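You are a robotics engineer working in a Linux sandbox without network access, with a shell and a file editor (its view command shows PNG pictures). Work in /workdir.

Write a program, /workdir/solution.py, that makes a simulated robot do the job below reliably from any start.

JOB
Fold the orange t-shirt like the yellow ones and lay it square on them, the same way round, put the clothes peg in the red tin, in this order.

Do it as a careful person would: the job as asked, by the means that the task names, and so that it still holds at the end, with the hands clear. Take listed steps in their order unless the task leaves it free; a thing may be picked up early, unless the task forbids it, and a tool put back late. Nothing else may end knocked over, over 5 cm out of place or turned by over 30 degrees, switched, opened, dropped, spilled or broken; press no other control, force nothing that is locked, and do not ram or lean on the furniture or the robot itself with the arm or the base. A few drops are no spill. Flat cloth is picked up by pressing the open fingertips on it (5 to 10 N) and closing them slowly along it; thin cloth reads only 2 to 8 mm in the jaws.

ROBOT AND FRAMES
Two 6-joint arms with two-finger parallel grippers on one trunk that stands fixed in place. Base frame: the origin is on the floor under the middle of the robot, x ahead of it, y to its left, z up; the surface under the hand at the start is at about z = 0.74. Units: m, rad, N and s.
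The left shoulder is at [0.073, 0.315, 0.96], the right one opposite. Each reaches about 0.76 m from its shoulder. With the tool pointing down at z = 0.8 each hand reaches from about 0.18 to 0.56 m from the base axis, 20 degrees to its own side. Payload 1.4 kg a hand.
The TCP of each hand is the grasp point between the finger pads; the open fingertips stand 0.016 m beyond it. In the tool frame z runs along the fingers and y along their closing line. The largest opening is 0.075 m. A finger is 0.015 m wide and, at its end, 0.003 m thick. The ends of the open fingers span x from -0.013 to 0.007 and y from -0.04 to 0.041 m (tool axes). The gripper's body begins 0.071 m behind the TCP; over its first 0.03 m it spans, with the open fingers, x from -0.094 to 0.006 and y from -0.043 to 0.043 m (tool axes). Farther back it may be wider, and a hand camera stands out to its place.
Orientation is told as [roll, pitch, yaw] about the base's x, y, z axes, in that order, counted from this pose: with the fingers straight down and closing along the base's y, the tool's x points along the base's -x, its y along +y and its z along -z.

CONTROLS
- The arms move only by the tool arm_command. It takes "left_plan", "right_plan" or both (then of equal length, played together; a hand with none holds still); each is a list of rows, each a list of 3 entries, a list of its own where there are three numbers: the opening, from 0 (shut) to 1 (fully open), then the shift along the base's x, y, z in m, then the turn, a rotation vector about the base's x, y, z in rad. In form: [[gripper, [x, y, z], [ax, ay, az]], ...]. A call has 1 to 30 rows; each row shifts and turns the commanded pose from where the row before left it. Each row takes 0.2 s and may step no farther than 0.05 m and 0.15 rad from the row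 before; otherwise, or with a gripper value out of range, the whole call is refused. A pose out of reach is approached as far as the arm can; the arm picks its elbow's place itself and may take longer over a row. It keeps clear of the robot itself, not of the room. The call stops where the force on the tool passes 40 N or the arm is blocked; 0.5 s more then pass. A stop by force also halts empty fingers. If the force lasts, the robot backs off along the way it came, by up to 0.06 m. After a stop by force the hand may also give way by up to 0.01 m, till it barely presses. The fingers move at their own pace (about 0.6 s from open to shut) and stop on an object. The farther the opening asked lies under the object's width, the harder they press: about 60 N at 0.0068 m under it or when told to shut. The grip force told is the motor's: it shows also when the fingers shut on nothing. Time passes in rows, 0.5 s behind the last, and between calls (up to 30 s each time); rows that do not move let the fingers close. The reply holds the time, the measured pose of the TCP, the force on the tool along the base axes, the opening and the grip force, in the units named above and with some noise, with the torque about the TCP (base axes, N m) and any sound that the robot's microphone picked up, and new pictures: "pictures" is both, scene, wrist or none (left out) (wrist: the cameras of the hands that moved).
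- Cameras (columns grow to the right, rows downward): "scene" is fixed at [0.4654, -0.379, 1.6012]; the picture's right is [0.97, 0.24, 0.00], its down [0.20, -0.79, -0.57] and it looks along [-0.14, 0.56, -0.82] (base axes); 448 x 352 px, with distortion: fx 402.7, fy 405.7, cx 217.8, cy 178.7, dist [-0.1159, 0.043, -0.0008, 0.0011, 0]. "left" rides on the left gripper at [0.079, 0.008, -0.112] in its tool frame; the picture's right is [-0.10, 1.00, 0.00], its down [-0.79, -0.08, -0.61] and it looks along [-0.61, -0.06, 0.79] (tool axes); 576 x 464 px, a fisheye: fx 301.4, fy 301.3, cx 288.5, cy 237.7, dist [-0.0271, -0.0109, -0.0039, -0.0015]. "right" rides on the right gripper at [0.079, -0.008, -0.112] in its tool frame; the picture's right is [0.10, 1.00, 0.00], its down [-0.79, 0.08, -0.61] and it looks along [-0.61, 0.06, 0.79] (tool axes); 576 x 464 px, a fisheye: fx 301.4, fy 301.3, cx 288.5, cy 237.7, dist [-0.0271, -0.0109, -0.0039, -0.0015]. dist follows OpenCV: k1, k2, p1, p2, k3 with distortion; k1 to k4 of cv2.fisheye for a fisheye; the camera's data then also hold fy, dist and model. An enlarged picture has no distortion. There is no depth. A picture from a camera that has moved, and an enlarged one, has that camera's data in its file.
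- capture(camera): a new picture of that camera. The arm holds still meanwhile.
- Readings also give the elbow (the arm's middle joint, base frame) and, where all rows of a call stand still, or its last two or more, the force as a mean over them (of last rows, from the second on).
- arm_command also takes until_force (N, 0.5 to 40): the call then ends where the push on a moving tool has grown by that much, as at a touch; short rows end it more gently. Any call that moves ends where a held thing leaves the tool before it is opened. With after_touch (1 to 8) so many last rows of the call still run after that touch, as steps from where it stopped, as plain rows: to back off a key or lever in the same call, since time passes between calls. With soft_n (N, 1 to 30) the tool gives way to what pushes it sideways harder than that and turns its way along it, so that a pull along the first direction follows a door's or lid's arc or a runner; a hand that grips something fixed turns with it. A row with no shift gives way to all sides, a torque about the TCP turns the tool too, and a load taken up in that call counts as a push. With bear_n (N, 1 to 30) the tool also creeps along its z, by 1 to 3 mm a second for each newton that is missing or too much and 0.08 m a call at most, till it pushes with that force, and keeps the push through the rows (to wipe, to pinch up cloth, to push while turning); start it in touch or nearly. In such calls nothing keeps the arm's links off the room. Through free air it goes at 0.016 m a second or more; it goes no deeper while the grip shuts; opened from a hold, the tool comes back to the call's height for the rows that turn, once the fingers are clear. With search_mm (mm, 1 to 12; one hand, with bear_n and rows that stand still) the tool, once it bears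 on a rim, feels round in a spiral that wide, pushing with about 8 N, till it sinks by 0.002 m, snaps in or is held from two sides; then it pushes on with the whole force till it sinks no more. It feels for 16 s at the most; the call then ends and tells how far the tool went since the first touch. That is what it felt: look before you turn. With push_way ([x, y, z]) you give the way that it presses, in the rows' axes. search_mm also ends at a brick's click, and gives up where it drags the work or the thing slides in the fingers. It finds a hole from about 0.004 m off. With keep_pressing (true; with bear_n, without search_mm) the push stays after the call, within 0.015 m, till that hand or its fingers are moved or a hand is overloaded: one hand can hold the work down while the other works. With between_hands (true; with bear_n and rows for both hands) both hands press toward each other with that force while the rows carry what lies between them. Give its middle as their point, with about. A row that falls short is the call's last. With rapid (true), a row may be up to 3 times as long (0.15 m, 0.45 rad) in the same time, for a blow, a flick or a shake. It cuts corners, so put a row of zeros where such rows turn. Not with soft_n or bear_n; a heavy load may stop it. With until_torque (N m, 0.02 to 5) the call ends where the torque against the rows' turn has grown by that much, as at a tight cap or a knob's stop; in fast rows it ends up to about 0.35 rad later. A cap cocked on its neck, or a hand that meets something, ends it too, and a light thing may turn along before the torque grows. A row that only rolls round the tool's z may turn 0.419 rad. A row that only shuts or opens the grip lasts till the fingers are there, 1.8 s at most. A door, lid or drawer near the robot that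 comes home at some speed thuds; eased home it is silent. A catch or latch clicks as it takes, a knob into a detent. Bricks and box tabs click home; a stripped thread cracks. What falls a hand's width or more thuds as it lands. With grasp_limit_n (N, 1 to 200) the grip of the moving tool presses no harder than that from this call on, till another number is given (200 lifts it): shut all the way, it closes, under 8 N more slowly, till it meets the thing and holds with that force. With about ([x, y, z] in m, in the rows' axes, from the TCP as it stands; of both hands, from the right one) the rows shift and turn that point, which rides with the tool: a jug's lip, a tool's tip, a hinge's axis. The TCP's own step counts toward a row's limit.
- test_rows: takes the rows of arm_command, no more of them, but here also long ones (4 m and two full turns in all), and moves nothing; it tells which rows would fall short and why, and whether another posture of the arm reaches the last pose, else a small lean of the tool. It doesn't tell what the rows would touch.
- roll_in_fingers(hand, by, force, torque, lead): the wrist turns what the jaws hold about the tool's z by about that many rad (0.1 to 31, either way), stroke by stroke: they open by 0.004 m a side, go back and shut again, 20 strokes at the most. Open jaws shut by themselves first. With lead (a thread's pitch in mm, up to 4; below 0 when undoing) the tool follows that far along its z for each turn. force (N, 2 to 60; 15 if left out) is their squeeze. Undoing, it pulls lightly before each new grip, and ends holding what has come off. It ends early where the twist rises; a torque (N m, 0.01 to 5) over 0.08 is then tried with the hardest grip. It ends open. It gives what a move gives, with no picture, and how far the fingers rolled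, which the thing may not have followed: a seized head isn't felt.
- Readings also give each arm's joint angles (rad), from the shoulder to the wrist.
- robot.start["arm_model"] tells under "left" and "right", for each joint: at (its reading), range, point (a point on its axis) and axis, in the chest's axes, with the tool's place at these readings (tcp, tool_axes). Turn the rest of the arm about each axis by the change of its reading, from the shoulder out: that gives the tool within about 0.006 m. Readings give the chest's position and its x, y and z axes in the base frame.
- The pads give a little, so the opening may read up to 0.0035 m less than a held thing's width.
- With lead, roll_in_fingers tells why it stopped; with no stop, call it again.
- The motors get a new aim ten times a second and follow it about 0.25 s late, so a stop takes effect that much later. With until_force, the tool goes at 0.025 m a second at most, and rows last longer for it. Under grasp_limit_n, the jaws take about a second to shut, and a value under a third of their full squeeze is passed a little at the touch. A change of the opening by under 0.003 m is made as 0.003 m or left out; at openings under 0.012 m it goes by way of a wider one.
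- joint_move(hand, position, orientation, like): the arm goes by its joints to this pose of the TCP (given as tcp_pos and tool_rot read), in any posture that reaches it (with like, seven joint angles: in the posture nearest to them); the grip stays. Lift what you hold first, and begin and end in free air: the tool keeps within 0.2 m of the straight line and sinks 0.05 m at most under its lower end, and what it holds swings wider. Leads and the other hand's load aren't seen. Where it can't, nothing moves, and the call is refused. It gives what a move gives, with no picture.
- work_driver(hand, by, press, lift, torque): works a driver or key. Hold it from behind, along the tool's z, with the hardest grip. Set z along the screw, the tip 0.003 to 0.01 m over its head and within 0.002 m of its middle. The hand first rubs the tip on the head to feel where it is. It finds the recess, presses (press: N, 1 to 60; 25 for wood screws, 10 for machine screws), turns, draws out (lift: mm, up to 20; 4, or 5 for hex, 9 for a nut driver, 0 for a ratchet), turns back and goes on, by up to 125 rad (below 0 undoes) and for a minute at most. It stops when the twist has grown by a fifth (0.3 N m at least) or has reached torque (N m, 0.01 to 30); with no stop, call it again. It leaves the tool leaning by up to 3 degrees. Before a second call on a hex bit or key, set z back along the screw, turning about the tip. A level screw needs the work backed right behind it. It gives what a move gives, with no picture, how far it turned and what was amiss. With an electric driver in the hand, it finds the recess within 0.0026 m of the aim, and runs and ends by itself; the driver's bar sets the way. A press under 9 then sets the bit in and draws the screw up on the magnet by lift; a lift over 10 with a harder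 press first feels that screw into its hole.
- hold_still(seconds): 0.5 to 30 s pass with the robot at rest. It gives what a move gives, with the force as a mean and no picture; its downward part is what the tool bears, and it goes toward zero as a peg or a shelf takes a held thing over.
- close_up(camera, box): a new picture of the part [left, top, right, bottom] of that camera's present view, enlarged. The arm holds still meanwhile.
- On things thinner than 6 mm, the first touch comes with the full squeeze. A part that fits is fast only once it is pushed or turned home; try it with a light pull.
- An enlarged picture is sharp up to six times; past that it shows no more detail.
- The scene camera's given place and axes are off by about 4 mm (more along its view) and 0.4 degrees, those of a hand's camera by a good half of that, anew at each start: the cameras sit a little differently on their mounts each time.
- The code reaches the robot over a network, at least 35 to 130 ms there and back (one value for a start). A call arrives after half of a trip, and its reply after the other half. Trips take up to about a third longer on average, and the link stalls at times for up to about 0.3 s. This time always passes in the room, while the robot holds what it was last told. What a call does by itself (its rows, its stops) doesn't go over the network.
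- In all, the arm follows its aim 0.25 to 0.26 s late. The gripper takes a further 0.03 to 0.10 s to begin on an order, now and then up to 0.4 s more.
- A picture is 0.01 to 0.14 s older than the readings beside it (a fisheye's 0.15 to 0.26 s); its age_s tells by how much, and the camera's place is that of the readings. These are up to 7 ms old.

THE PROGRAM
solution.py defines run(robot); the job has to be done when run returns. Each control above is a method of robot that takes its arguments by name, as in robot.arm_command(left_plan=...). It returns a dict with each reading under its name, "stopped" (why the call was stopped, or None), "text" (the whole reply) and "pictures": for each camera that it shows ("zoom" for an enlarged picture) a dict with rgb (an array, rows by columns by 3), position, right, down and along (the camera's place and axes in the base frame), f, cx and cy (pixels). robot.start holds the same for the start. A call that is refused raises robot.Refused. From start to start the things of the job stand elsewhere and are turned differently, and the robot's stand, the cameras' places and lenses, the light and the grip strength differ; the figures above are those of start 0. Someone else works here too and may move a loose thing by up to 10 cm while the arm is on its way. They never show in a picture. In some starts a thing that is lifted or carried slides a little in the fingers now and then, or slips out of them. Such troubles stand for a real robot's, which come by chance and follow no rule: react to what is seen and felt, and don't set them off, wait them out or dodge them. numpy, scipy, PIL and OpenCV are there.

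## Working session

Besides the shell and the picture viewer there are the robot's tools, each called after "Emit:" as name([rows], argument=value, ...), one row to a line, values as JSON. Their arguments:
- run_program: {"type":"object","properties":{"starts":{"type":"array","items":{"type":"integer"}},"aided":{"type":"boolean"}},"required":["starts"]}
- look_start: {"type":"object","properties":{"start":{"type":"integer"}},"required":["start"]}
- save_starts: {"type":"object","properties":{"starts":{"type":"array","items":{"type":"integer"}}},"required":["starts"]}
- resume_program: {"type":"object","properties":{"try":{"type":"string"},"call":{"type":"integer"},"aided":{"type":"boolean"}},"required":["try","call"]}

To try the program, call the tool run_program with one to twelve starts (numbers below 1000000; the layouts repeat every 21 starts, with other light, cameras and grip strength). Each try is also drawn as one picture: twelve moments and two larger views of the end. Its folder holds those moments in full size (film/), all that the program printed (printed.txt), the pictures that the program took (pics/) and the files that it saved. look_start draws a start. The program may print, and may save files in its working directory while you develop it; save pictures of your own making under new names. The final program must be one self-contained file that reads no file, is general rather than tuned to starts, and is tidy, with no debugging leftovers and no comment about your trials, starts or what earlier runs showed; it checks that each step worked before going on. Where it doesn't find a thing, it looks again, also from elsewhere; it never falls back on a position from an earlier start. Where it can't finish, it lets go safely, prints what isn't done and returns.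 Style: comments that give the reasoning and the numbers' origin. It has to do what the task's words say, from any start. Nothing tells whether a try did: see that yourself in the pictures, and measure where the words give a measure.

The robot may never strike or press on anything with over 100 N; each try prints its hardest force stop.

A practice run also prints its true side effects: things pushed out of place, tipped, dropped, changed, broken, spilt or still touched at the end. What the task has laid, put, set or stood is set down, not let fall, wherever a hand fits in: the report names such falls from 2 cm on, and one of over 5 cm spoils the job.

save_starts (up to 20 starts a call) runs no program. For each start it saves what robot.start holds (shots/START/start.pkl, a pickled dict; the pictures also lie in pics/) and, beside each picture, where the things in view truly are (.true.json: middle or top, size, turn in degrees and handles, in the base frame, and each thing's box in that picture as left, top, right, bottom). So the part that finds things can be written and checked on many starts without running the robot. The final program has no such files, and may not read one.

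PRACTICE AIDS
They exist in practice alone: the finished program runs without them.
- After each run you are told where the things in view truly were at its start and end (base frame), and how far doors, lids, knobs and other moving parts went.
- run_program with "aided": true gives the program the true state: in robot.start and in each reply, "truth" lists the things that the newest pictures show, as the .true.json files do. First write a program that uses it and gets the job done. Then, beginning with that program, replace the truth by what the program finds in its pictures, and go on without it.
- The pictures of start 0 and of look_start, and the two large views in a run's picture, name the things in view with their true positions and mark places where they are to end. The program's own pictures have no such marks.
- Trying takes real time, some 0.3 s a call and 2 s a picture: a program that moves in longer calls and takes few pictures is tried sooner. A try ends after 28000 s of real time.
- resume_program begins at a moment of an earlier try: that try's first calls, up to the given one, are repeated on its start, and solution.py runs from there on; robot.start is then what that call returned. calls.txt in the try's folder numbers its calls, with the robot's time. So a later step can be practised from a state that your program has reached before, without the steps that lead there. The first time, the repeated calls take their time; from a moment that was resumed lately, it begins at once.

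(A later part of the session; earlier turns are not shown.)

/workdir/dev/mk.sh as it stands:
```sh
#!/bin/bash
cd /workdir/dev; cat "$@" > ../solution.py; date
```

```bash
cd /workdir/dev/fin; cat b_vision.py
```

```text
# --------------------------------------------------------------------------------------- seeing

def project(pic, points):
    """Pixels (column, row) of points in the base frame; far outside for what is out of view."""
    x, y, z = ((points - pic['position']) @ pic[axis] for axis in AXES)
    if pic.get('model') == 'fisheye':
        radius = np.maximum(np.hypot(x, y), 1e-9)
        angle = np.arctan2(radius, z)
        seen = angle < 1.15     # the rim of the fisheye's image circle
        scale = angle * (1 + sum(k * angle ** (2 * i + 2) for i, k in enumerate(pic['dist']))) / radius
        u, v = x * scale, y * scale
    else:
        seen = z > 0.01
        u, v = x / np.maximum(z, 0.01), y / np.maximum(z, 0.01)
        if pic.get('model') == 'radial':
            k1, k2, p1, p2, k3 = pic['dist']
            r2 = u * u + v * v
            seen &= r2 < 1.2    # farther out the polynomial folds back into the picture
            gain = 1 + k1 * r2 + k2 * r2 ** 2 + k3 * r2 ** 3
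            u, v = (u * gain + 2 * p1 * u * v + p2 * (r2 + 2 * u * u),
                    v * gain + 2 * p2 * u * v + p1 * (r2 + 2 * v * v))
    pixels = np.stack([pic['f'] * u + pic['cx'], pic.get('fy', pic['f']) * v + pic['cy']], -1)
    return np.where(seen[..., None], pixels, -1e4)


def fisheye_rays(pic):
    """The direction in which each pixel of a hand's picture looks, in the camera's own axes."""
    row, column = np.indices(pic['rgb'].shape[:2])
    x, y = (column - pic['cx']) / pic['f'], (row - pic['cy']) / pic['fy']
    angle = radius = np.maximum(np.hypot(x, y), 1e-9)
    for _ in range(6):
        angle = radius / (1 + sum(k * angle ** (2 * i + 2) for i, k in enumerate(pic['dist'])))
    return np.stack([x * np.sin(angle) / radius, y * np.sin(angle) / radius, np.cos(angle)], -1)


def plan_view(pic, frame, height, us, vs, cell=0.002):
    """The picture as seen from straight above, true for things at this height over the table.

    Gives the colours (black where out of view) and each cell's u and v in the frame.
    """
    u, v = np.meshgrid(np.arange(*us, cell), np.arange(*vs, cell), indexing='ij')
    pixels = project(pic, frame.at(u[..., None], v[..., None], height)).astype(np.float32)
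    return cv2.remap(pic['rgb'], pixels[..., 0], pixels[..., 1], cv2.INTER_LINEAR), u, v


def table_grey(pic):
    """The colour of the bare table. Judging colours against it cancels light and colour cast."""
    rgb = plan_view(pic, Frame((0, 0)), 0, (0.22, 0.78), (-0.45, 0.43), 0.01)[0].reshape(-1, 3)
    dull = rgb[(np.ptp(rgb, axis=1) < 0.33 * rgb.max(1)) & (rgb.max(1) > 50)]
    return np.median(dull, 0) if len(dull) else np.full(3, 128.0)


def tones(pic, rgb):
    """Hue in degrees (red is 0), saturation and brightness (the table's is 1) of a picture's colours."""
    hsv = cv2.cvtColor((rgb / pic['grey']).astype(np.float32), cv2.COLOR_RGB2HSV)
    return (hsv[..., 0] + 60) % 360 - 60, hsv[..., 1], hsv[..., 2]


def largest(mask):
    """The largest patch of a mask, without specks and with its holes (prints, seams) filled."""
    labels, count = ndimage.label(ndimage.binary_opening(mask))
    if not count:
        return np.zeros_like(mask)
    return ndimage.binary_fill_holes(labels == 1 + np.argmax(np.bincount(labels.ravel())[1:]))


# The limits of the colours enclose each thing's tones, in light and in shade, for all three cameras.

def orange(hue, sat, light):
    return (hue > 14) & (hue < 38) & (sat > 0.27) & (light > 0.6)


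def yellow_top(hue, sat, light):
    """Yellow that faces the sky: the pile's sides are darker, and would widen its outline."""
    mask = (hue > 37) & (hue < 75) & (sat > 0.16) & (light > 0.9)
    patch = largest(mask)
    if not patch.any():
        return patch
    return ndimage.binary_opening(mask & (light > 0.8 * np.percentile(light[patch], 70)), iterations=2)


def wood(hue, sat, light):
    return (hue > 22) & (hue < 44) & (sat > 0.15) & (sat < 0.45) & (light > 1.05)


def red(hue, sat, light):
    return (hue > -18) & (hue < 14) & (sat > 0.35)


def mirrored(half):
    return np.array(half + [(u, -v) for u, v in half[-2:0:-1]])


# Outlines and sizes are measured on the things themselves. A garment's u points to its collar; the
# flat shirt's origin is the middle of its hem, the pile's its centre.
Garment = namedtuple('Garment', 'colour height outline')
SHIRT = Garment(orange, 0.003, mirrored([(0, 0), (0, 0.167), (0.266, 0.167), (0.248, 0.203), (0.343, 0.26),
                                         (0.412, 0.147), (0.453, 0.054), (0.439, 0)]))
PILE = Garment(yellow_top, 0.04, mirrored([(-0.108, 0), (-0.108, 0.075), (-0.096, 0.087), (0.085, 0.087),
                                           (0.097, 0.075), (0.108, 0.054), (0.098, 0.03), (0.098, 0)]))
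PILE_SIZE, PILE_TOP = np.array([0.229, 0.189]), 0.042
Box = namedtuple('Box', 'colour length width height')
PEG = Box(wood, 0.084, 0.017, 0.015)
TIN = Box(red, 0.14, 0.10, 0.04)

# misfit is about 0.1 for a thing in plain view. Up to GOOD its place can be worked with; up to
# ROUGH it is partly hidden, and tells only where to look next.
Fit = namedtuple('Fit', 'frame misfit')
GOOD, ROUGH = 0.22, 0.6


def match(pic, garment, guess, centre, radius, shift, turns, area, cell=0.002, pull=0.0):
    """Slide and turn a garment's outline, within a radius round a point of it, onto the picture.

    Its colour counts for a place and any other against it; dark cells may be the arm in front of
    it, and count for neither. pull favours the guess along edges that fix nothing. The misfit is
    what lies on the wrong side of the outline, plus what is lacking of the area that should show.
    """
    half, slide = int(radius / cell), int(shift / cell)
    shape = np.zeros((2 * (half + slide) + 1,) * 2, np.float32)
    corners = (garment.outline - centre)[:, ::-1] / cell + half + slide
    cv2.fillPoly(shape, [(corners * 16).round().astype(np.int32)], 1, shift=4)
    offsets = np.arange(-slide, slide + 1) * cell
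    span = (-half * cell, (half + 0.5) * cell)
    best_score, best = -np.inf, None
    for turn in turns:
        frame = guess.moved(*centre, turn)
        rgb, u, v = plan_view(pic, frame, garment.height, span, span, cell)
        hue, sat, light = tones(pic, rgb)
        votes = np.where(garment.colour(hue, sat, light), 1.0, -1.0 * (light > 0.5))
        votes = (votes * (np.hypot(u, v) < radius) * cell ** 2).astype(np.float32)
        scores = cv2.matchTemplate(shape, votes, cv2.TM_CCORR)
        scores = scores - pull * (offsets[:, None] ** 2 + offsets ** 2 + (radius * turn) ** 2)
        i, j = np.unravel_index(scores.argmax(), scores.shape)
        if scores[i, j] > best_score:
            inside = shape[i:i + 2 * half + 1, j:j + 2 * half + 1] > 0
            wrong = abs(votes[inside == (votes < 0)]).sum()
            lacking = max(0.0, area - votes[inside & (votes > 0)].sum())
            best_score = scores[i, j]
            best = Fit(frame.moved(-offsets[i] - centre[0], -offsets[j] - centre[1]), (wrong + lacking) / area)
    return best


def fit_shirt(pic):
    """The flat shirt, sought coarsely over the middle of the table and then finely."""
    middle = (0.22, 0)
    rough = match(pic, SHIRT, Frame((0.25, -0.14)), middle, 0.45, 0.2, steps(0.7, 0.05), 0.14, cell=0.006)
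    return match(pic, SHIRT, rough.frame, middle, 0.33, 0.02, steps(0.05, 0.01), 0.14)


def fit_pile(pic, near):
    """The top of the yellow pile, sought coarsely round a place and then finely."""
    rough = match(pic, PILE, Frame(near.origin), (0, 0), 0.3, 0.16, steps(0.6, 0.1), 0.033, cell=0.006)
    return match(pic, PILE, rough.frame, (0, 0), 0.17, 0.02, steps(0.1, 0.01), 0.033)


def footprint(pic, box, near, radius):
    """Where things of a box's colour and height stand, in 1 mm cells round a place, with u and v.

    An upright convex thing covers its footprint both in the plan view of the table and in that of
    its top, and nothing else in both, however slanting the camera's view.
    """
    mask, span = True, (-radius, radius)
    for height in (0, box.height):
        rgb, u, v = plan_view(pic, near, height, span, span, 0.001)
        patches = ndimage.binary_closing(ndimage.binary_opening(box.colour(*tones(pic, rgb))), iterations=3)
        mask = mask & ndimage.binary_fill_holes(patches)
    return mask, u, v


def box_fits(pic, box, near, radius):
    """The patches of a box's colour on the table; 0.12 m of difference in size is a misfit of 1."""
    mask = footprint(pic, box, near, radius)[0].astype(np.uint8)
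    for contour in cv2.findContours(mask, cv2.RETR_EXTERNAL, cv2.CHAIN_APPROX_SIMPLE)[0]:
        cells = cv2.boxPoints(cv2.minAreaRect(contour)) * 0.001 - radius
        corners = near.at(cells[:, 1:], cells[:, :1])
        short, long = sorted((corners[1] - corners[0], corners[2] - corners[1]), key=level_length)
        misfit = np.hypot(level_length(long) - box.length, level_length(short) - box.width) / 0.12
        x, y, _ = corners.mean(0)
        if misfit < ROUGH and x < 0.79 and y < 0.49:    # beyond that is the railing
            yield Fit(Frame((x, y), bearing(long)), misfit)


def best_of(fits):
    return min(fits, key=lambda fit: fit.misfit, default=Fit(None, np.inf))


def fit_tin(pic, near, radius=0.2):
    return best_of(box_fits(pic, TIN, near, radius))


def fit_peg(pic, near, radius=0.2):
    def stands_out(frame):
        """Grass between the railing's slats can pass for a peg, but is greener and has bright neighbours."""
        rgb, u, v = plan_view(pic, frame, PEG.height / 2, (-0.05, 0.05), (-0.04, 0.04), 0.001)
        hue, sat, light = tones(pic, rgb)
        own, beside = wood(hue, sat, light) & (abs(v) < PEG.width / 2), abs(v) > 0.022
        return (own.any() and 26 < np.median(hue[own]) < 39.5
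                and np.median(light[own]) > 1.45 * np.percentile(light[beside], 75))

    return best_of(fit for fit in box_fits(pic, PEG, near, radius) if stands_out(fit.frame))


def edge_line(mask, along, across, span, end):
    """The straight line, across as a function of along, on the low (end 0) or high (-1) side of a mask."""
    rows = np.flatnonzero((along[:, 0] > span[0]) & (along[:, 0] < span[1]) & mask.any(1))
    if len(rows) < 10:
        return None
    a = along[rows, 0]
    b = np.array([across[row, mask[row]][end] for row in rows]) + (0.001 if end else -0.001)   # half a cell
    weights = np.ones(len(rows))
    for _ in range(6):
        line = np.poly1d(np.polyfit(a, b, 1, w=weights))
        weights = 1 / np.hypot(1, (b - line(a)) / 0.003)    # bulges of over 3 mm count less
    return line


def fit_strip(pic, guess):
    """Frame (from the middle of the hem), length and width of the shirt with its sides folded under."""
    rgb, u, v = plan_view(pic, guess, 0.006, (-0.06, 0.52), (-0.2, 0.2))
    mask = largest(orange(*tones(pic, rgb)))
    right, left = (edge_line(mask, u, v, (0.03, 0.4), end) for end in (0, -1))
    if right is None:
        return None
    hem = edge_line(mask.T, v.T, u.T, (right(0) + 0.02, left(0) - 0.02), 0)
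    if hem is None:
        return None
    middle = (right + left) / 2
    start = hem(middle(0))
    return guess.moved(start, middle(0), np.arctan(middle[1])), u[mask].max() - start, (left - right)(0.22)


def lies_square(pic, pile):
    """Whether the folded shirt has the pile's size and lies on its edges."""
    rgb, u, v = plan_view(pic, pile, PILE_TOP + 0.015, (-0.2, 0.2), (-0.2, 0.2))
    mask = largest(orange(*tones(pic, rgb)))
    if not mask.any():
        return False
    # The 1st and 99th percentiles pass over the collar's tips; they span 98 % of a rectangle.
    edges = np.percentile([u[mask], v[mask]], [1, 99], axis=1) / 0.98
    misses = np.r_[edges[0] + PILE_SIZE / 2, edges[1] - PILE_SIZE / 2, edges[1] - edges[0] - PILE_SIZE]
    return abs(misses).max() < 0.025 + 0.01     # the job's limit, and what the measure may be off by


def peg_in_tin(pic, tin):
    """Whether the peg shows through the tin's opening, with no part of it out over the rim."""
    rgb, u, v = plan_view(pic, tin, TIN.height, (-0.11, 0.11), (-0.09, 0.09), 0.001)
    hue, sat, light = tones(pic, rgb)
    # Inside the tin the wood lies in shade and is tinged by the red walls.
    labels = ndimage.label(ndimage.binary_opening((hue > 18) & (hue < 60) & (sat > 0.15) & (light > 0.8)))[0]
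    within = (abs(u) < TIN.length / 2) & (abs(v) < TIN.width / 2)
    inside = np.bincount(labels[within], minlength=labels.max() + 1)[1:] * 1e-6
    whole = np.bincount(labels.ravel())[1:] * 1e-6
    # The near wall may hide most of the peg.
    return ((inside > 0.25 * PEG.length * PEG.width) & (inside > 0.95 * whole)).any()


# ---------------------------------------------------------------------------------- calibration

# The usual size of the errors, in the order of corrected(). The joints' add up to the 2 to 6 degrees
# by which a hand is off, most of it in the soft wrist; the mount's are 2 mm and a quarter degree.
USUAL_ERRORS = np.r_[np.radians([0.45, 0.7, 0.8, 1.3, 1.3, 2.3]), [0.002] * 3, [0.004] * 3]


def shirt_edge_rays(pic):
    """Rays, in the camera's axes, to where a hand's picture shows the shirt's edge on the table."""
    own = fisheye_rays(pic)
    rays = own @ np.array([pic[axis] for axis in AXES])
    rgb = cv2.GaussianBlur(pic['rgb'], (0, 0), 0.8)
    # Edges made by the fingers, the gripper's body or the black corners are not the shirt's. They
    # are found where each ray passes the plane of the fingers' near side, 11 mm off their middle.
    tcp, R = forward(pic['hand'], pic['q'])
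    lens, in_tool = (pic['position'] - tcp) @ R - TIP, rays @ R
    _, y, z = np.moveaxis(lens + in_tool * (0.011 - lens[0]) / np.minimum(in_tool[..., :1], -1e-3), -1, 0)
    behind_tips = z < 0.008
    hidden = behind_tips & (abs(y) < pic['width'] / 2 + 0.012 - 0.4 * z) | (z < -0.05) | (rgb.max(2) < 12)
    mask = ndimage.binary_fill_holes(largest(orange(*tones(pic, rgb)) & ~hidden) | hidden & behind_tips)
    edge = mask & ~ndimage.binary_erosion(mask, border_value=1) & ~ndimage.binary_dilation(hidden, iterations=6)
    return own[edge & (rays[..., 2] < -0.4)][::6]   # flatter rays tell little about places on the table


def outline_distance(points, outline):
    sides, offsets = np.roll(outline, -1, 0) - outline, points[:, None] - outline
    share = np.clip((offsets * sides).sum(2) / (sides * sides).sum(1), 0, 1)
    return np.linalg.norm(offsets - share[..., None] * sides, axis=2).min(1)


def solve_errors(pics, guess):
    """Both arms' errors and the shirt's frame that put its edges, in all pictures, on its outline.

    None if the pictures do not agree on one, as when the shirt has been moved between them.
    """
    views = [(pic, rays) for pic in pics for rays in [shirt_edge_rays(pic)] if len(rays) > 15]

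    def unpack(x):
        errors = {'left': x[:12] * USUAL_ERRORS, 'right': x[12:24] * USUAL_ERRORS}
        return errors, guess.moved(0.01 * x[24], 0.01 * x[25], 0.02 * x[26])    # the guess's usual errors

    def misses(x):
        """For each view, how far its rays pass from the outline, in units of 1 mm and one pixel."""
        errors, shirt = unpack(x)
        for pic, own in views:
            pic = corrected(pic, errors[pic['hand']])
            rays = own @ np.array([pic[axis] for axis in AXES])
            steep = np.maximum(-rays[:, 2], 0.1)
            lengths = (pic['position'][2] - TABLE - SHIRT.height) / steep
            points = shirt.of(pic['position'] + lengths[:, None] * rays).T
            yield outline_distance(points, SHIRT.outline) * steep / np.hypot(0.001, 0.0025 * lengths)

    def residuals(x, outlier):
        # Neighbouring rays err alike, so a view weighs only as much as 15 independent ones.
        return np.concatenate([x] + [outlier * np.sqrt(np.log1p((miss / outlier) ** 2) * 15 / len(miss))
                                     for miss in misses(x)])

    x = np.zeros(27)
    for outlier in (20, 6, 2):  # ever stricter, so that a rough start still finds the outline
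        x = least_squares(residuals, x, args=(outlier,), max_nfev=25).x
    agreeing = [pic['hand'] for (pic, _), miss in zip(views, misses(x)) if np.median(miss) < 3]
    return unpack(x) if all(agreeing.count(hand) >= 4 for hand in HANDS) else None
```

```bash
cd /workdir/dev/fin; cat c_steps.py; cat w1.py; ls /workdir/runs/027 /workdir/runs/027/* | head -60
```

```text
# ---------------------------------------------------------------------- getting about and looking

# Parked, the hands are beside the table and out of the scene camera's way. They go there and come
# back by way of GATE, over the table and above the railing, whose top is at z = 0.89.
PARK = {'left': (np.array([0.2, 0.55, 1.0]), tool(1.0)), 'right': (np.array([0.22, -0.52, 0.93]), tool(-0.9))}
GATE = {'left': (np.array([0.33, 0.3, 1.0]), tool()), 'right': (np.array([0.35, -0.3, 0.95]), tool())}
# A raster of the table within the left arm's reach, one view of its camera apart.
RASTER = [Frame((x, y)) for y in (0.28, 0.05) for x in (0.5, 0.68, 0.32)]


def parked(rig, hand):
    return np.linalg.norm(rig.pose(hand)[0] - PARK[hand][0]) < 0.06


def park(rig, aside=0 * UP):
    """Draw the hands up, first a little aside if asked, and take them out of the way."""
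    ways = {}
    for hand in HANDS:
        if not parked(rig, hand):
            tip, R = rig.pose(hand)
            above = np.r_[(tip + aside)[:2], max(0.9, tip[2] + 0.05)]
            ways[hand] = [(tip + aside + 0.04 * UP, R), (above, R), GATE[hand], PARK[hand]]
    if ways:
        rig.move(**ways)


def let_go(rig):
    """Lower whatever is held until it rests, open the fingers and park."""
    for _ in range(2):  # a touch of one hand ends the call for both
        ways = {}
        for hand in HANDS:
            tip, R = rig.pose(hand)
            room = (tip + hand_points(0) @ R.T)[:, 2].min() - TABLE - 0.015
            if rig.grip[hand] == 0 and room > 0.015:
                ways[hand] = [rig.as_read(hand, (tip - room * UP, R))]
        if ways:
            rig.follow(ways, 0.1, 0.014, until_force=10)
    shut = [hand for hand in HANDS if rig.grip[hand] == 0]
    if shut:
        rig.jaws(shut, [0.42])
    park(rig)


def vantage(hand, target, distance, yaw=None):
    """A pose whose camera looks down on a point from about this distance, clear of the fingers."""
    way = target - BASE[hand]
    outward = bearing(way)
    yaw = outward if yaw is None else np.clip(yaw, outward - 1.8, outward + 1.8)
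    # At this height an upright tool reaches 0.42 m out; what lies beyond is seen at a slant.
    tip = target + (distance + LENS[2]) * UP - max(0, level_length(way) - 0.42) * heading(outward)
    pitch = 0.0
    for _ in range(5):
        # The view is free from the tool's axis to the fingers, 32 degrees off it: aim in between.
        R = lean(hand, tip, tool(yaw, pitch), 0.018)
        x, _, z = (target - tip) @ R - LENS
        pitch += np.arctan2(-x, z) - 0.23
    return tip, R


def look_from(rig, hand, pose):
    rig.move(**{hand: [GATE[hand], pose] if parked(rig, hand) and hand == 'right' else [pose]})
    return rig.look(hand)


def locate(rig, name, fit, view, leads):
    """Find a thing with the left hand's camera: where the leads say, else all over the table.

    fit(pic, frame) seeks it near a frame, and view(frame) is the pose to look from. Gives the
    thing's frame and the picture.
    """
    for lead in leads + RASTER:
        for _ in range(2):
            pic = look_from(rig, 'left', view(lead))
            found = fit(pic, lead)
            if found.misfit > ROUGH:
                break
            if found.misfit < GOOD and level_length(found.frame.origin - lead.origin) < 0.08:
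                return found.frame, pic
            lead = found.frame
    raise Stuck(f'{name} is not to be seen')


def pinch(rig, opening, least, thickness=0.0, **poses):
    """Pinch up cloth at these poses and raise it by 2 cm; True if every hand holds some.

    A hand that has less than least between its fingers tries again, pressing harder. Friction adds
    some 3 N to the force aimed for, which makes it the 5 to 10 N that cloth needs.
    """
    rig.grip.update(dict.fromkeys(poses, opening))
    todo = poses
    for force in (4.5, 6.0, 7.5):
        def raised(height):
            return {hand: (tip + height * UP, R) for hand, (tip, R) in todo.items()}

        if any(rig.grip[hand] == 0 for hand in todo):
            rig.jaws(todo, [opening])
        # Coming straight down sets every joint's friction the way that the press expects it.
        high, low = raised(0.04 + thickness), raised(0.02 + thickness)
        rig.move(0.15, **{hand: [high[hand], high[hand], low[hand]] for hand in todo})
        rig.press(force, **raised(0.004 + thickness / 2))
        # The jaws close by 4 mm a row. A ridge of cloth that gives way between them can end the call.
        if not rig.jaws(todo, [*np.arange(opening - 0.05, 0.15, -0.05), 0, 0, 0], sink=0.0001):
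            rig.jaws(todo, [0, 0, 0])
        rig.move(0.1, **{hand: [pose] for hand, pose in raised(0.02).items()})
        todo = {hand: pose for hand, pose in todo.items() if rig.width(hand) < least}
        if not todo:
            break
    return all(rig.holds(hand, SOME_CLOTH) for hand in poses)


def check_cloth_held(rig):
    if not all(rig.holds(hand, SOME_CLOTH) for hand in HANDS):
        raise Stuck('the shirt has slipped out of the fingers')


# ------------------------------------------------------------------- folding the shirt's sides under

# What cloth reads in the jaws: the front alone 1.9 mm, front and back 2.6 mm or more, the strip 5 to 8.5.
SOME_CLOTH, BOTH_LAYERS, ALL_LAYERS = 0.001, 0.00245, 0.004
# The pinches, as u and v on the shirt: 3 cm inside hem and shoulder seam, and half the pile's width
# from the middle, less the 7 mm that the round of the fold adds.
HEM, SHOULDER = np.array([0.03, 0.087]), np.array([0.40, 0.087])
# Where the pinched line is laid down: clear of the pile, and with the whole swing within reach.
BENCH = Frame((0.30, 0.085), np.radians(-18))
# Views for the calibration: x, y and height from the shirt's middle, then yaw and pitch in degrees.
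# They differ in every joint, so that each joint's error shows, and resemble the working poses.
VIEWS = {'right': [(-0.05, 0.045, 0.2, -80, 15), (-0.02, 0, 0.2, 0, 0), (0.09, 0.115, 0.16, 20, 35),
                   (-0.04, -0.075, 0.15, 72, 40), (-0.12, 0.195, 0.2, 70, 15)],
         'left': [(-0.05, 0, 0.2, 60, 10), (-0.17, 0.095, 0.15, 0, -6), (0, 0.125, 0.2, -90, 5),
                  (0, 0.195, 0.15, -108, 38), (-0.19, 0.29, 0.2, -85, 25)]}


def find_shirt(rig):
    """The flat shirt's frame: from the scene camera, else from either hand's, high over the table."""
    found = fit_shirt(rig.overview((0.15, 0.8), (-0.5, 0.2)))
    for hand, y in (('right', -0.2), ('left', 0.0)):
        if found.misfit > GOOD:
            found = fit_shirt(look_from(rig, hand, vantage(hand, np.array([0.45, y, TABLE]), 0.46)))
            park(rig)
    if found.misfit > GOOD:
        raise Stuck('the orange shirt is not to be seen lying flat')
    return found.frame


def calibrate(rig, shirt):
    """Find both arms' errors from views of the shirt. Gives its frame as they see it, or None."""
    pics = []
    rig.grip = dict.fromkeys(HANDS, NARROW)
    for hand, views in VIEWS.items():
        way = [GATE[hand]]
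        for x, y, height, yaw, pitch in views:
            tip = shirt.at(0.23, 0, height) + [x, y, 0]
            outward = bearing(tip - BASE[hand])
            R = tool(np.clip(np.radians(yaw), outward - 1.7, outward + 1.7), np.radians(pitch))
            rig.move(**{hand: way + [(tip, R)]})
            pics.append(rig.look(hand))
            way = []
        if hand == 'right':
            rig.move(right=[GATE[hand], PARK[hand]])
    solution = solve_errors(pics, shirt)
    if solution is None:
        return None
    rig.errors, shirt = solution
    return shirt


def shoulder_pose(shirt):
    """The right hand's most upright pose at the shoulder pinch, with its jaws closing across the shirt."""
    tip = shirt.at(*SHOULDER)
    outward = bearing(tip - BASE['right'])
    # Heading straight outward reaches farthest; start halfway between that and the shirt's direction.
    shares, pitches = combinations(np.arange(0, 1.01, 0.1), np.arange(0.3, 1.3, 0.03))
    twists = shares * (outward - shirt.angle) / 2
    options = np.array([tool((outward + shirt.angle) / 2 + twist, pitch) for twist, pitch in zip(twists, pitches)])
    beyond = np.maximum(strain('right', tip, options, 0.018), strain('right', tip + 0.04 * UP, options, 0.018))
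    return tip, options[np.argmin(pitches + 0.7 * abs(twists) + 1e4 * beyond)]


def take_up(rig, shirt):
    """Pinch the hem with the left hand and the shoulder with the right. False if that has failed."""
    opening = 0.55  # 41 mm gather both layers, yet use up little of the shirt's width
    rig.grip = dict.fromkeys(HANDS, opening)
    rig.move(0.24, left=[(np.array([0.32, 0.15, 0.95]), tool(-0.5)), (shirt.at(0.06, 0.09, 0.12), tool(shirt.angle, -0.2))],
             right=[(np.array([0.38, -0.4, 0.93]), tool(-0.3, 0.3)), (np.array([0.5, -0.32, 0.9]), tool(0, 0.5))])
    seen = match(rig.look('left'), SHIRT, shirt, (0.03, 0.05), 0.25, 0.03, steps(0.06, 0.01), 0.055, pull=0.1)
    hem = seen.frame.at(*HEM)
    if seen.misfit > ROUGH or level_length(hem - shirt.at(*HEM)) > 0.02:
        return False
    # Near the robot the fingers point back at it, so that the camera stays clear of the plate.
    pitch = np.interp(hem[0], [0.19, 0.28], [-0.45, -0.15])
    if not pinch(rig, opening, BOTH_LAYERS, left=(hem, tool(shirt.angle, pitch))):
        return False

    # Beyond 0.62 m the right hand lies too flat to pinch, so the left draws the shirt nearer, as far
    # as the plate allows. It then rolls its body outward, to make room for the right arm.
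    draw = 0.0
    while level_length(shirt.at(*SHOULDER) - draw * shirt.u - BASE['right']) > 0.62 and hem[0] - draw * shirt.u[0] > 0.23:
        draw += 0.005
    rig.move(0.1, left=[(hem - draw * shirt.u + 0.025 * UP, tool(shirt.angle - 0.05, -0.3, -0.1)),
                        (hem - (draw - 0.012) * shirt.u + 0.035 * UP, tool(shirt.angle - 0.1, -0.3, -0.6))])
    shirt = shirt.moved(-draw, 0)

    # Pinching and drawing have shifted the cloth by up to 3 cm, so the shoulder is measured anew.
    tip, R = shoulder_pose(shirt)
    pic = look_from(rig, 'right', (tip + 0.14 * UP - 0.03 * shirt.v, R))
    seen = match(pic, SHIRT, shirt, (0.39, 0.06), 0.2, 0.05, steps(0.2, 0.02), 0.022, pull=0.1)
    shoulder = seen.frame.at(*SHOULDER)
    if seen.misfit > ROUGH or level_length(shoulder - tip) > 0.045:
        return False
    return pinch(rig, opening, BOTH_LAYERS, right=shoulder_pose(Frame(shoulder, shirt.angle).moved(*-SHOULDER)))


def lay_on_sides(rig):
    """Lift the pinched shirt and lay it down on both its sides. Gives about where the strip lies."""
    hem, shoulder = (rig.pose(hand)[0] for hand in HANDS)
    start, angle = Frame((hem + shoulder) / 2).origin, bearing(shoulder - hem)
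    # The 0.37 m of cloth between the pinches are drawn taut, so that the fold comes out straight.
    length = max(np.linalg.norm(shoulder - hem), 0.365) + 0.008

    def line(middle, angle, rise, pitch, roll):
        """Both hands' poses; the shoulder is higher by rise. pitch and roll are the left hand's."""
        half = heading(angle) * np.sqrt(length ** 2 - rise ** 2) / 2 + rise / 2 * UP
        return (middle - half, tool(angle, pitch, roll)), (middle + half, tool(angle + 0.25, 0.55))

    def over_bench(v, height, rise=0.0, roll=0.0):
        return line(BENCH.at(length / 2, v, height), BENCH.angle, rise, -0.25, roll)

    # At 0.35 m the right half of the body and its sleeve, 0.347 m from the pinches, hang free.
    top = BENCH.at(length / 2 - 0.02, 0.02)
    lift = [line(start + (top - start) * k + (0.1 + 0.25 * k) * UP, angle + (BENCH.angle - angle) * k,
                 0.05 * k, -0.3 + 0.05 * k, -0.5 * (1 - k)) for k in (0.25, 0.5, 0.75, 1)]
    rig.move_both([line(start + [0, 0.01, 0.08], angle - 0.05, 0, -0.3, -0.55)] + lift, 0.15)
    check_cloth_held(rig)

    # Going down to the right lays the right side out on the table, its sleeve trailing to the left.
    # The turning point fixes the right fold: what still hangs there, 0.16 m, and the round of the
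    # fold become the strip's top. The left hand rolls outward, out of the right arm's way.
    rig.move_both([over_bench(-0.04, 0.31, 0.03), over_bench(-0.125, 0.235, 0.01, -0.3),
                   over_bench(-0.2, 0.16, 0, -0.45)], 0.1)
    check_cloth_held(rig)
    # Coming back lays the front over it, while the left side, hanging ahead, is swept underneath.
    rig.move_both([over_bench(-0.17, 0.155, 0, -0.35), over_bench(-0.08, 0.09, 0, -0.1),
                   over_bench(-0.02, 0.03), over_bench(0, 0.018)], 0.1)
    rig.jaws(HANDS, [0.35])
    park(rig, aside=0.015 * BENCH.v)
    return BENCH.moved(-HEM[0], -0.08)


def fold_sides(rig):
    """Fold the flat shirt into a strip, and give about where that lies."""
    rig.move(left=[PARK['left']], right=[PARK['right']])
    for _ in range(3):
        shirt = find_shirt(rig)
        if not rig.errors['left'].any():
            shirt = calibrate(rig, shirt)
        if shirt and take_up(rig, shirt):
            return lay_on_sides(rig)
        let_go(rig)
    raise Stuck('the shirt could not be taken up')


def measure_strip(rig, guess):
    """Check that the sides have gone under, and give the strip's frame and width."""
    for yaw, distance in ((guess.angle + np.pi / 2, 0.39), (guess.angle, 0.46)):
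        found = fit_strip(look_from(rig, 'right', vantage('right', guess.at(0.21, 0), distance, yaw)), guess)
        if found:
            strip, length, width = found
            # Still as long as the shirt, and as wide as the pile, each to within 4 cm.
            if abs(length - SHIRT.outline[:, 0].max()) < 0.04 and abs(width - PILE_SIZE[1]) < 0.04:
                return strip, width
    raise Stuck('the sides of the shirt have not folded under evenly')


# --------------------------------------------------------------- folding the strip onto the pile

def strip_pair(frame, u, v, height, left_tilt, right_tilt, roll=0):
    """Poses for both hands, v to either side of a frame's line, with the jaws closing along it.

    The fingers lean in by the tilts, which keeps the hands' bodies apart. Where reach or the plate
    demand it, a hand twists toward the line's direction, rolls about the fold or (the right one)
    leans in more, as little as will do. Angles are in degrees.
    """
    poses = []
    for hand, side, tilt, more in (('left', 1, left_tilt, [0]), ('right', -1, right_tilt, np.arange(0, 31, 2))):
        tip = frame.at(u, side * v, height)
        twists, rolls, tilts = np.radians(combinations(np.arange(-10, 71, 2), np.arange(-20, 31, 2.5), more))
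        options = (rot(np.outer(np.radians(roll) + rolls, frame.v))
                   @ rot(np.outer(frame.angle - side * (np.pi / 2 - twists), UP))
                   @ rot(np.outer(np.radians(tilt) + tilts, [0, -1, 0])) @ DOWN)
        cost = (twists ** 2 + 0.4 * rolls ** 2 + 0.6 * tilts ** 2 + 1e3 * strain(hand, tip, options, 0.016)
< truncated 85 characters >TE])))
        poses.append((tip, options[np.argmin(cost)]))
    return poses


def pile_from_scene(rig):
    return fit_pile(rig.overview((0.12, 0.56), (0.1, 0.6)), Frame((0.32, 0.3)))


def pile_view(pile, turn=-np.pi / 2):
    return vantage('left', pile.at(0, 0, PILE_TOP), 0.34, pile.angle + turn)


def find_pile(rig):
    """The pile's frame as the left arm sees it, and the scene camera's fit of it."""
    rig.grip['left'] = NARROW
    from_scene = pile_from_scene(rig)
    leads = [from_scene.frame] if from_scene.misfit < ROUGH else []
    return locate(rig, 'the yellow pile', fit_pile, pile_view, leads)[0], from_scene


def plate_overlap(pile, from_scene):
    """By how much a shirt laid on the pile would come nearer than 1 cm to the robot's plate."""
    x = pile.origin[0]
    if from_scene.misfit < GOOD:
        # The two cameras err independently. The scene's sees the pile's front, and puts it 7 mm out.
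        x = (x + from_scene.frame.origin[0] - 0.007) / 2
    # The packet's nearest corner, which is rounded, lies 0.113 m behind the centre and 0.085 m aside.
    return max(0.0, PLATE.half_u + 0.01 - (x - 0.113 * np.cos(pile.angle) - 0.085 * abs(np.sin(pile.angle))))


def fold_onto_pile(rig, strip, width, pile, from_scene):
    """Lift the strip by its middle, lay it doubled on the pile, and check how it lies."""
    # A pile that close to the plate gets its shirt a little shorter, farther out and straighter,
    # each by well under the job's 2.5 cm, so that the robot does not touch the shirt at the end.
    overlap = plate_overlap(pile, from_scene)
    shorter = min(0.35 * overlap, 0.007)
    # The fold lies 6 mm short of the strip's middle, so that the collar half covers the hem half.
    # The pinches are 36 mm inside the edges, where both sides lie under them.
    fold, reach = 0.219 + shorter, max(0.054, width / 2 - 0.036)
    taut = reach + 0.004

    rig.grip = dict.fromkeys(HANDS, 0.3)
    left, right = strip_pair(strip, fold, 0.1, 0.13, 38, 40)
    rig.move(left=[(np.array([0.42, 0.22, 0.95]), tool(-1.0, 0.3)), left], right=[right, right])
    # The jaws open wide, to gather the layers underneath too.
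    left, right = strip_pair(strip, fold, reach, 0, 38, 40)
    if not pinch(rig, 0.9, ALL_LAYERS, thickness=0.005, left=left, right=right):
        raise Stuck('the fingers get no hold of the strip')
    # At 0.29 m both halves, 0.22 m long, hang clear of the table and the pile.
    rig.move_both([strip_pair(strip, fold, taut, 0.1, 44, 45), strip_pair(strip, fold - 0.02, taut, 0.29, 50, 50)], 0.1)
    check_cloth_held(rig)

    # This is the last view of the pile before the shirt hides it: follow it if it has been moved.
    now = pile_from_scene(rig)
    shift = now.frame.origin - from_scene.frame.origin
    if max(now.misfit, from_scene.misfit) < GOOD and level_length(shift) > 0.015:
        pile = Frame(pile.origin + shift, pile.angle + now.frame.angle - from_scene.frame.angle)

    goal = pile.moved(min(0.5 * overlap, 0.011), 0, -np.sign(pile.angle) * min(1.8 * overlap, 0.04, abs(pile.angle)))
    # The right hand leans more than the left, which makes the cloth hang and land to the left of
    # the hands' middle; the hands keep to the right by as much, at the touch, halfway and at the end.
    touch, halfway, end = goal.moved(0, -0.018), goal.moved(0, -0.012, -0.015), goal.moved(0, -0.005, -0.035)
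    rig.move_both([strip_pair(touch, 0.14, taut, 0.29, 50, 52), strip_pair(touch, 0.14, taut, PILE_TOP + 0.225, 50, 52)], 0.15)
    check_cloth_held(rig)
    # The ends touch at the collar edge. The hands then come back and down on a slack curve that
    # does not drag them, and stop 38 mm short of the near edge: the ridge in the jaws unrolls that far.
    last = -0.076 + shorter
    rig.move_both([strip_pair(touch, 0.13, taut, PILE_TOP + 0.2, 50, 52),
                   strip_pair(touch, 0.08, taut, PILE_TOP + 0.175, 50, 52),
                   strip_pair(halfway, 0, taut, PILE_TOP + 0.11, 45, 52),
                   strip_pair(end, last + 0.02, taut, PILE_TOP + 0.065, 28, 52, 5),
                   strip_pair(end, last, taut, PILE_TOP + 0.04, 15, 52, 5)], 0.08)
    rig.jaws(HANDS, [0.3, 0.4])
    rig.move_both([strip_pair(end, last - 0.005, taut + 0.01, PILE_TOP + 0.08, 15, 52, 5),
                   strip_pair(end, last + 0.01, taut + 0.03, PILE_TOP + 0.16, 15, 52, 5)], 0.1)
    rig.move(left=[pile_view(pile)] * 2, right=[(np.array([0.34, -0.1, 0.95]), tool(0.8)), PARK['right']])

    if not any(lies_square(look_from(rig, 'left', pile_view(pile, turn)), pile) for turn in (-np.pi / 2, 0)):
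        raise Stuck('the folded shirt does not lie square on the pile')
    return pile


# --------------------------------------------------------------------------- the peg and the tin

PEG_OPENING = 0.6   # 45 mm leave 14 mm either side of the peg for errors
PEG_HELD = 0.008    # half the peg's width


def railing(y):
    """The railing along the table's left edge, which is 0.44 m or more out, and beyond this y."""
    return Block(Frame((0.4, max(0.44, y) + 0.2)), 1.0, 0.2, 0.15)


def peg_orientations(yaws, rolls, pitches):
    """Like tool(), for arrays, but rolled about the level line of the heading: the peg's own axis."""
    return rot(np.outer(yaws, UP)) @ rot(np.outer(rolls, [1, 0, 0])) @ rot(np.outer(pitches, [0, -1, 0])) @ DOWN


def locate_box(rig, name, fit, view, last=None):
    """Find the peg or the tin: where it was last seen, else where the scene camera shows it."""
    from_scene = fit(rig.overview((0.3, 0.82), (-0.05, 0.52)), Frame((0.55, 0.24)), 0.3)
    return locate(rig, name, fit, view, [lead for lead in (last, from_scene.frame) if lead])


def locate_tin(rig, last=None):
    def view(tin):
        # Turned across the arm, as it will be over the tin, the hand has the same errors as there,
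        # and its camera sees the tin's floor. It keeps to the side to which it is turned already.
        outward = bearing(tin.origin - BASE['left'])
        side = -1 if rig.reading('left')[1][:, 0] @ heading(outward + np.pi / 2) > 0 else 1
        return tin.at(0, 0, 0.18) - 0.1 * heading(outward), tool(outward + 1.5 * side, 0.05)

    return locate_box(rig, 'the red tin', fit_tin, view, last)


def plan_grasp(peg, tin, pile):
    """The orientation, and its pitch, that takes the peg by its sides with 15 mm of room all round."""
    skews, flips, rolls, pitches = np.radians(combinations(steps(18, 6), [0, 180], steps(48, 4), np.arange(0, 46, 5)))
    options = peg_orientations(peg.angle + flips + skews, rolls, pitches)
    tip = peg.at(0, 0, 0.003)
    blocks = [railing(tip[1] + 0.05), Block(pile, 0.125, 0.105, 0.08), Block(tin, TIN.length / 2, TIN.width / 2, TIN.height)]
    beyond = np.maximum(strain('left', tip, options, 0.018), strain('left', tip + 0.07 * UP, options, 0.018))
    depth = clash(tip, options, hand_points(0.075 * PEG_OPENING), blocks)
    # Best is square to the peg, pitched by 15 degrees so that the gripper's body stands over the
    # fingers, and with the camera, which stands out farthest, away from the railing.
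    cost = (3 * skews ** 2 + 1.5 * rolls ** 2 + 0.5 * (pitches - np.radians(15)) ** 2 + 0.2 * (options[:, 1, 0] > 0)
            + 1e3 * beyond + 30 * np.maximum(0, 0.015 + depth))
    best = np.argmin(cost)
    if beyond[best] > 0.018 or depth[best] > 0.02:
        raise Stuck('the peg lies where the hand cannot get at it')
    return options[best], pitches[best]


def plan_release(tin, pitch, R):
    """The pose that brings the held peg level to the tin's floor with the most room, up to 15 mm."""
    skews, rolls = np.radians(steps(36, 12)), np.radians(steps(68, 4))
    skews, rolls, us, vs, lifts = combinations(skews, rolls, steps(0.012, 0.012), steps(0.02, 0.01), [0, 0.006])
    flip = np.pi * (R[:, 0] @ tin.u > 0)
    options = peg_orientations(tin.angle + flip + skews, rolls, np.full_like(rolls, pitch))
    # The floor is 4 mm up and the peg reaches 3 mm below the tips; rolled, the lower finger does more.
    tips = tin.at(us[:, None], vs[:, None], (0.012 + 0.012 * abs(np.sin(rolls)) + lifts)[:, None])
    peg_ends = np.array([(x, y, 0) for x in (-0.05, 0.05) for y in (-0.012, 0.012)]) @ tool(0, pitch)
    blocks = [railing(tin.origin[1] + 0.09)]
    for side in (1, -1):
        blocks += [Block(tin.moved(side * TIN.length / 2, 0), 0.003, TIN.width / 2, TIN.height),
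                   Block(tin.moved(0, side * TIN.width / 2), TIN.length / 2, 0.003, TIN.height)]
    depth = clash(tips, options, np.r_[hand_points(0.03), peg_ends], blocks)
    beyond = np.maximum(strain('left', tips, options, 0.016), strain('left', tips + 0.08 * UP, options, 0.016))
    best = np.argmin(25 * lifts + 0.3 * skews ** 2 + 0.2 * rolls ** 2 + 1e3 * beyond + 60 * np.maximum(0, 0.015 + depth))
    if beyond[best] > 0.02:
        raise Stuck('the tin is out of reach')
    return tips[best], options[best]


def take_peg(rig, tin, pile):
    """Pick the peg up. Gives the pitch at which it is held, or None if it is not in the fingers."""
    peg = locate_box(rig, 'the clothes peg', fit_peg, lambda near: vantage('left', near.origin, 0.32))[0]
    R, pitch = plan_grasp(peg, tin, pile)
    tip = peg.at(0, 0, 0.003)
    rig.move(left=[(tip + 0.13 * UP, R), (tip + 0.06 * UP, R)])
    # Seen from the grasping posture, the arm's remaining errors cancel; and the peg may have been moved.
    seen = fit_peg(rig.look('left'), peg, 0.12)
    if seen.misfit > GOOD or level_length(seen.frame.origin - tip) > 0.02 or abs(seen.frame.u @ peg.v) > 0.3:
        rig.move(left=[(tip + 0.16 * UP, R)])
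        return None
    tip = seen.frame.at(0, 0, 0.003)
    rig.move(0.1, left=[(tip + 0.04 * UP, R), (tip + 0.02 * UP, R)])
    # The table's height is felt: touch it, then ease off by 3 mm so that the fingers close freely.
    rig.press(1.0, left=(tip, R))
    rig.move(0.05, left=[(np.r_[tip[:2], rig.pose('left')[0][2] + 0.003], R)])
    rig.jaws(['left'], [0, 0, 0], grasp_limit_n=25)
    rig.move(0.1, left=[(tip + 0.1 * UP, R)])
    return pitch if rig.holds('left', PEG_HELD) else None


def tin_is_there(pic, tin):
    """Whether the red that shows past the fingers lies where the tin is taken to be, to within 2 cm."""
    mask, u, v = footprint(pic, TIN, tin, 0.18)
    within = mask & (abs(u) < TIN.length / 2 + 0.02) & (abs(v) < TIN.width / 2 + 0.02)
    return within.sum() * 1e-6 > 0.25 * TIN.length * TIN.width and within.sum() > 0.93 * mask.sum()


def put_in_tin(rig, tin, pitch):
    """Set the held peg down on the tin's floor, unless it slips out first. Gives the tin's frame."""
    for looks_left in (2, 1, 0):
        tip, R = plan_release(tin, pitch, rig.pose('left')[1])
        rig.move(0.15, within=0.004, left=[(tip + 0.1 * UP, R), (tip + 0.05 * UP, R)])
        if not rig.holds('left', PEG_HELD):
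            return tin
        if not looks_left or tin_is_there(rig.look('left'), tin):
            break
        rig.move(0.15, left=[(tip + 0.14 * UP, R)])
        tin = locate_tin(rig, tin)[0]
    rig.move(0.05, left=[(tip, R)])
    # A hand that has come to rest on the floor or the rim is eased, or it would spring on opening.
    height = rig.pose('left')[0][2]
    if height > tip[2] + 0.006:
        tip = np.r_[tip[:2], height + 0.002]
        rig.move(0.05, left=[(tip, R)])
    rig.jaws(['left'], [0.42])  # just free of the peg, and clear of the walls
    rig.move(0.08, left=[(tip - 0.02 * R[:, 2] + 0.012 * UP, R), (tip - 0.03 * R[:, 2] + 0.12 * UP, R)])
    return tin


def stow_peg(rig, pile):
    """Bring the peg into the tin. Each round starts with a look into it, which is also the check."""
    tin = None
    for rounds_left in range(6, -1, -1):
        rig.grip['left'] = PEG_OPENING
        tin, pic = locate_tin(rig, tin)
        if peg_in_tin(pic, tin):
            return
        pitch = take_peg(rig, tin, pile) if rounds_left else None
        if pitch is not None:
            tin = put_in_tin(rig, tin, pitch)
    raise Stuck('the peg has not got into the tin')


# -------------------------------------------------------------------------------------- the job

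def run(robot):
    rig = Rig(robot)
    todo = ['fold the orange t-shirt and lay it square on the yellow ones', 'put the clothes peg in the red tin']
    try:
        guess = fold_sides(rig)
        pile, from_scene = find_pile(rig)
        strip, width = measure_strip(rig, guess)
        pile = fold_onto_pile(rig, strip, width, pile, from_scene)
        todo.pop(0)
        stow_peg(rig, pile)
        todo.pop(0)
    except (Stuck, robot.Refused) as trouble:
        print(f'Stopped: {trouble}.')
    try:
        let_go(rig)
    except (Stuck, robot.Refused) as trouble:
        print(f'The hands could not be parked: {trouble}.')
    print('Not done: ' + '; '.join(todo) + '.' if todo else 'The shirt is on the pile and the peg is in the tin.')


# ---- development wrapper
import builtins, pickle, inspect
KEPT = {}
def log(*a):
    with open('log.txt', 'a') as f: builtins.print(*a, file=f)
Frame.__repr__ = lambda s: f'F({s.origin[0]:.3f},{s.origin[1]:.3f},{np.degrees(s.angle):.1f})'
Fit.__repr__ = lambda s: f'{s.frame} m={s.misfit:.2f}'
def _where(): return [f'{f.function}:{f.lineno}' for f in inspect.stack()[2:] if f.function not in ('send','follow','move','<genexpr>','move_both','jaws','press','look_from','inner')][0]
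_send = Rig.send
def send(s, rows, drag=None, **k):
    try: return _send(s, rows, drag, **k)
    finally:
        L = s.reply
        log(f"{L['time']:5.1f}", _where(), *[f"{h[0]}{(s.pose(h)[0]*1e3).round().astype(int).tolist()} r{np.degrees(L[h+'_tool_rot']).round().astype(int).tolist()} F{L[h+'_wrist_force'][2]} w{L[h+'_width']*1e3:.1f}".replace(', ', ',') for h in rows], L['stopped'] or '', *[f'!! {k[-20:]}: {v}' for k, v in L.items() if 'out of reach' in k or 'sound' in k])
Rig.send = send
def _spy(name, keep=False, show=lambda r: r):
    f = globals()[name]
    def inner(*a, **k):
        r = f(*a, **k); log('  ', name, show(r))
        if keep: KEPT.setdefault(name, []).append((a, r)); pickle.dump([(n, [[{'frame': (x.origin, x.angle)} if isinstance(x, Frame) else x for x in a if isinstance(x, (dict, Frame))] for a, r in v]) for n, v in KEPT.items()], open('kept.pkl', 'wb'))
        return r
    globals()[name] = inner
for n in ('fit_shirt', 'fit_pile', 'plate_overlap'): _spy(n)
for n in ('fit_strip', 'lies_square', 'peg_in_tin', 'tin_is_there', 'fit_peg', 'fit_tin'): _spy(n, True)
_spy('solve_errors', show=lambda r: r and (r[1], [np.degrees(c[:6]).round(1).tolist() for c in r[0].values()]))
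_spy('plan_release', show=lambda r: r[0].round(3))
_match = match
def match(*a, **k):
    r = _match(*a, **k)
    if k.get('pull'): log('   match', a[2], r)
    return r
_run = run
def run(robot):
    pickle.dump(robot.start.get('truth'), open('truth0.pkl', 'wb'))
    _run(robot)
    pickle.dump(robot.capture(camera='scene').get('truth'), open('truth1.pkl', 'wb'))ls: cannot access '/workdir/runs/027': No such file or directory
ls: cannot access '/workdir/runs/027/*': No such file or directory
```

```bash
cd /workdir; ls; ls runs | tail; cat dev/base.py; cat dev/fin/t3.py; cat dev/fin/mk.sh
```

```text
dev
pics
runs
shots
solution.py
start0
027_start302
027_start303
027_start304
027_start305
027_start306
027_start307
027_start308
027_start309
027_start310
027_start311
import numpy as np, cv2, pickle, json
from scipy.spatial.transform import Rotation as Rot
DOWN=np.diag([-1.,1.,-1.])
def load(s): return pickle.load(open(f'/workdir/shots/{s}/start.pkl','rb'))
def truth(s):
    th={}
    for c in ('scene','left','right'):
        for t in json.load(open(f'/workdir/shots/{s}/pics/000_{c}.true.json'))['things']:
            t.pop('box',None); th[json.dumps(t)]=t
    return list(th.values())
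def loadpic(path):
    p=json.load(open(path+'.json')); p={k:(np.array(v) if isinstance(v,list) else v) for k,v in p.items()}
    p['rgb']=cv2.imread(path+'.png')[:,:,::-1].copy(); return p
def project(p,X):
    d=np.asarray(X,float)-p['position']
    x,y,z=d@p['right'],d@p['down'],d@p['along']
    fy=p.get('fy',p['f'])
    if p.get('model')=='fisheye':
        r=np.hypot(x,y); t=np.arctan2(r,z); k=p['dist']
        td=t*(1+k[0]*t**2+k[1]*t**4+k[2]*t**6+k[3]*t**8); s=td/np.maximum(r,1e-9)
        u,v=x*s,y*s; ok=t<1.15
    else:
        ok=z>0.01; z=np.where(ok,z,1); u,v=x/z,y/z
        if 'dist' in p and p.get('model')=='radial':
            k1,k2,p1,p2,k3=p['dist']; r2=u*u+v*v; ok=ok&(r2<1.2); g=1+k1*r2+k2*r2**2+k3*r2**3
            u,v=u*g+2*p1*u*v+p2*(r2+2*u*u), v*g+p1*(r2+2*v*v)+2*p2*u*v
    return np.stack([np.where(ok,p['f']*u+p['cx'],-1e4),np.where(ok,fy*v+p['cy'],-1e4)],-1)
def ortho(p,z=0.742,x0=0.0,x1=0.95,y0=-0.7,y1=0.7,res=0.002):
    xs=np.arange(x1,x0,-res); ys=np.arange(y1,y0,-res)
    X,Y=np.meshgrid(xs,ys,indexing='ij')
    uv=project(p,np.stack([X,Y,np.full_like(X,z)],-1)).astype(np.float32)
    return cv2.remap(p['rgb'],uv[...,0],uv[...,1],cv2.INTER_LINEAR)
def grid(im,x0=0.0,x1=0.95,y0=-0.7,y1=0.7,res=0.002,step=0.1):
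    im=im.copy(); o=im.copy()
    for x in np.arange(np.ceil(x0/step)*step,x1,step):
        r=int(round((x1-x)/res)); cv2.line(o,(0,r),(im.shape[1],r),(0,255,255),1); cv2.putText(im,f'{x:.2f}',(2,r-2),0,0.35,(255,255,0),1)
    for y in np.arange(np.ceil(y0/step)*step,y1,step):
        c=int(round((y1-y)/res)); cv2.line(o,(c,0),(c,im.shape[0]),(0,255,255),1); cv2.putText(im,f'{y:.2f}',(c+2,10),0,0.35,(255,255,0),1)
    return cv2.addWeighted(im,0.75,o,0.25,0)
def save(n,im): cv2.imwrite(n,im[:,:,::-1])
import sys,pickle,re,glob,time; sys.path.insert(0,'..')
from base import loadpic,save
from final import *
from multiprocessing import Pool
def g(p): return dict(p,grey=table_grey(p))
def one(d):
    K=pickle.load(open(d+'/kept.pkl','rb')); G=table_grey(loadpic(d+'/pics/000_scene')); T={t['name']:t for t in K['truth']}; peg=np.array(T['clothes peg']['centre']); tin=np.array(T['peg tin']['top'])
    ps=sorted(glob.glob(d+'/pics/*.png')); last=[i for i,p in enumerate(ps) if p.endswith('scene.png')][-1]; o=[d[-3:]]
    for p in ps[last+1:]:
        z='zoom' in p; pic=loadpic(p[:-4]); pic=dict(pic,grey=G) if z else g(pic)
        f=fit_peg(pic,Frame((0.55,0.24)),0.3)
        o+=[('z' if z else 'w')+('-' if f.misfit>ROUGH else '(%d,%d,%.2f)'%(*((f.frame.origin-peg)[:2]*1e3),f.misfit))]
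    if 'done' in K:
        for k in ('loc0.14','done'): pic=g(K[k]); f=fit_tin(pic,Frame(tin)); o+=[k] if f.frame is None else [k,round(f.misfit,2),peg_in_tin(pic,f.frame),tin_is_there(pic,f.frame),tin_is_there(pic,f.frame.moved(0.035,0))]
    return ' '.join(map(str,o))
with Pool(2) as p:
    for l in p.map(one,sorted(glob.glob('/workdir/runs/02[56]_start*'))): print(l)
#!/bin/bash
cd /workdir/dev/fin; cat a_core.py b_vision.py c_steps.py > final.py; cat final.py "$@" > ../../solution.py; date
```

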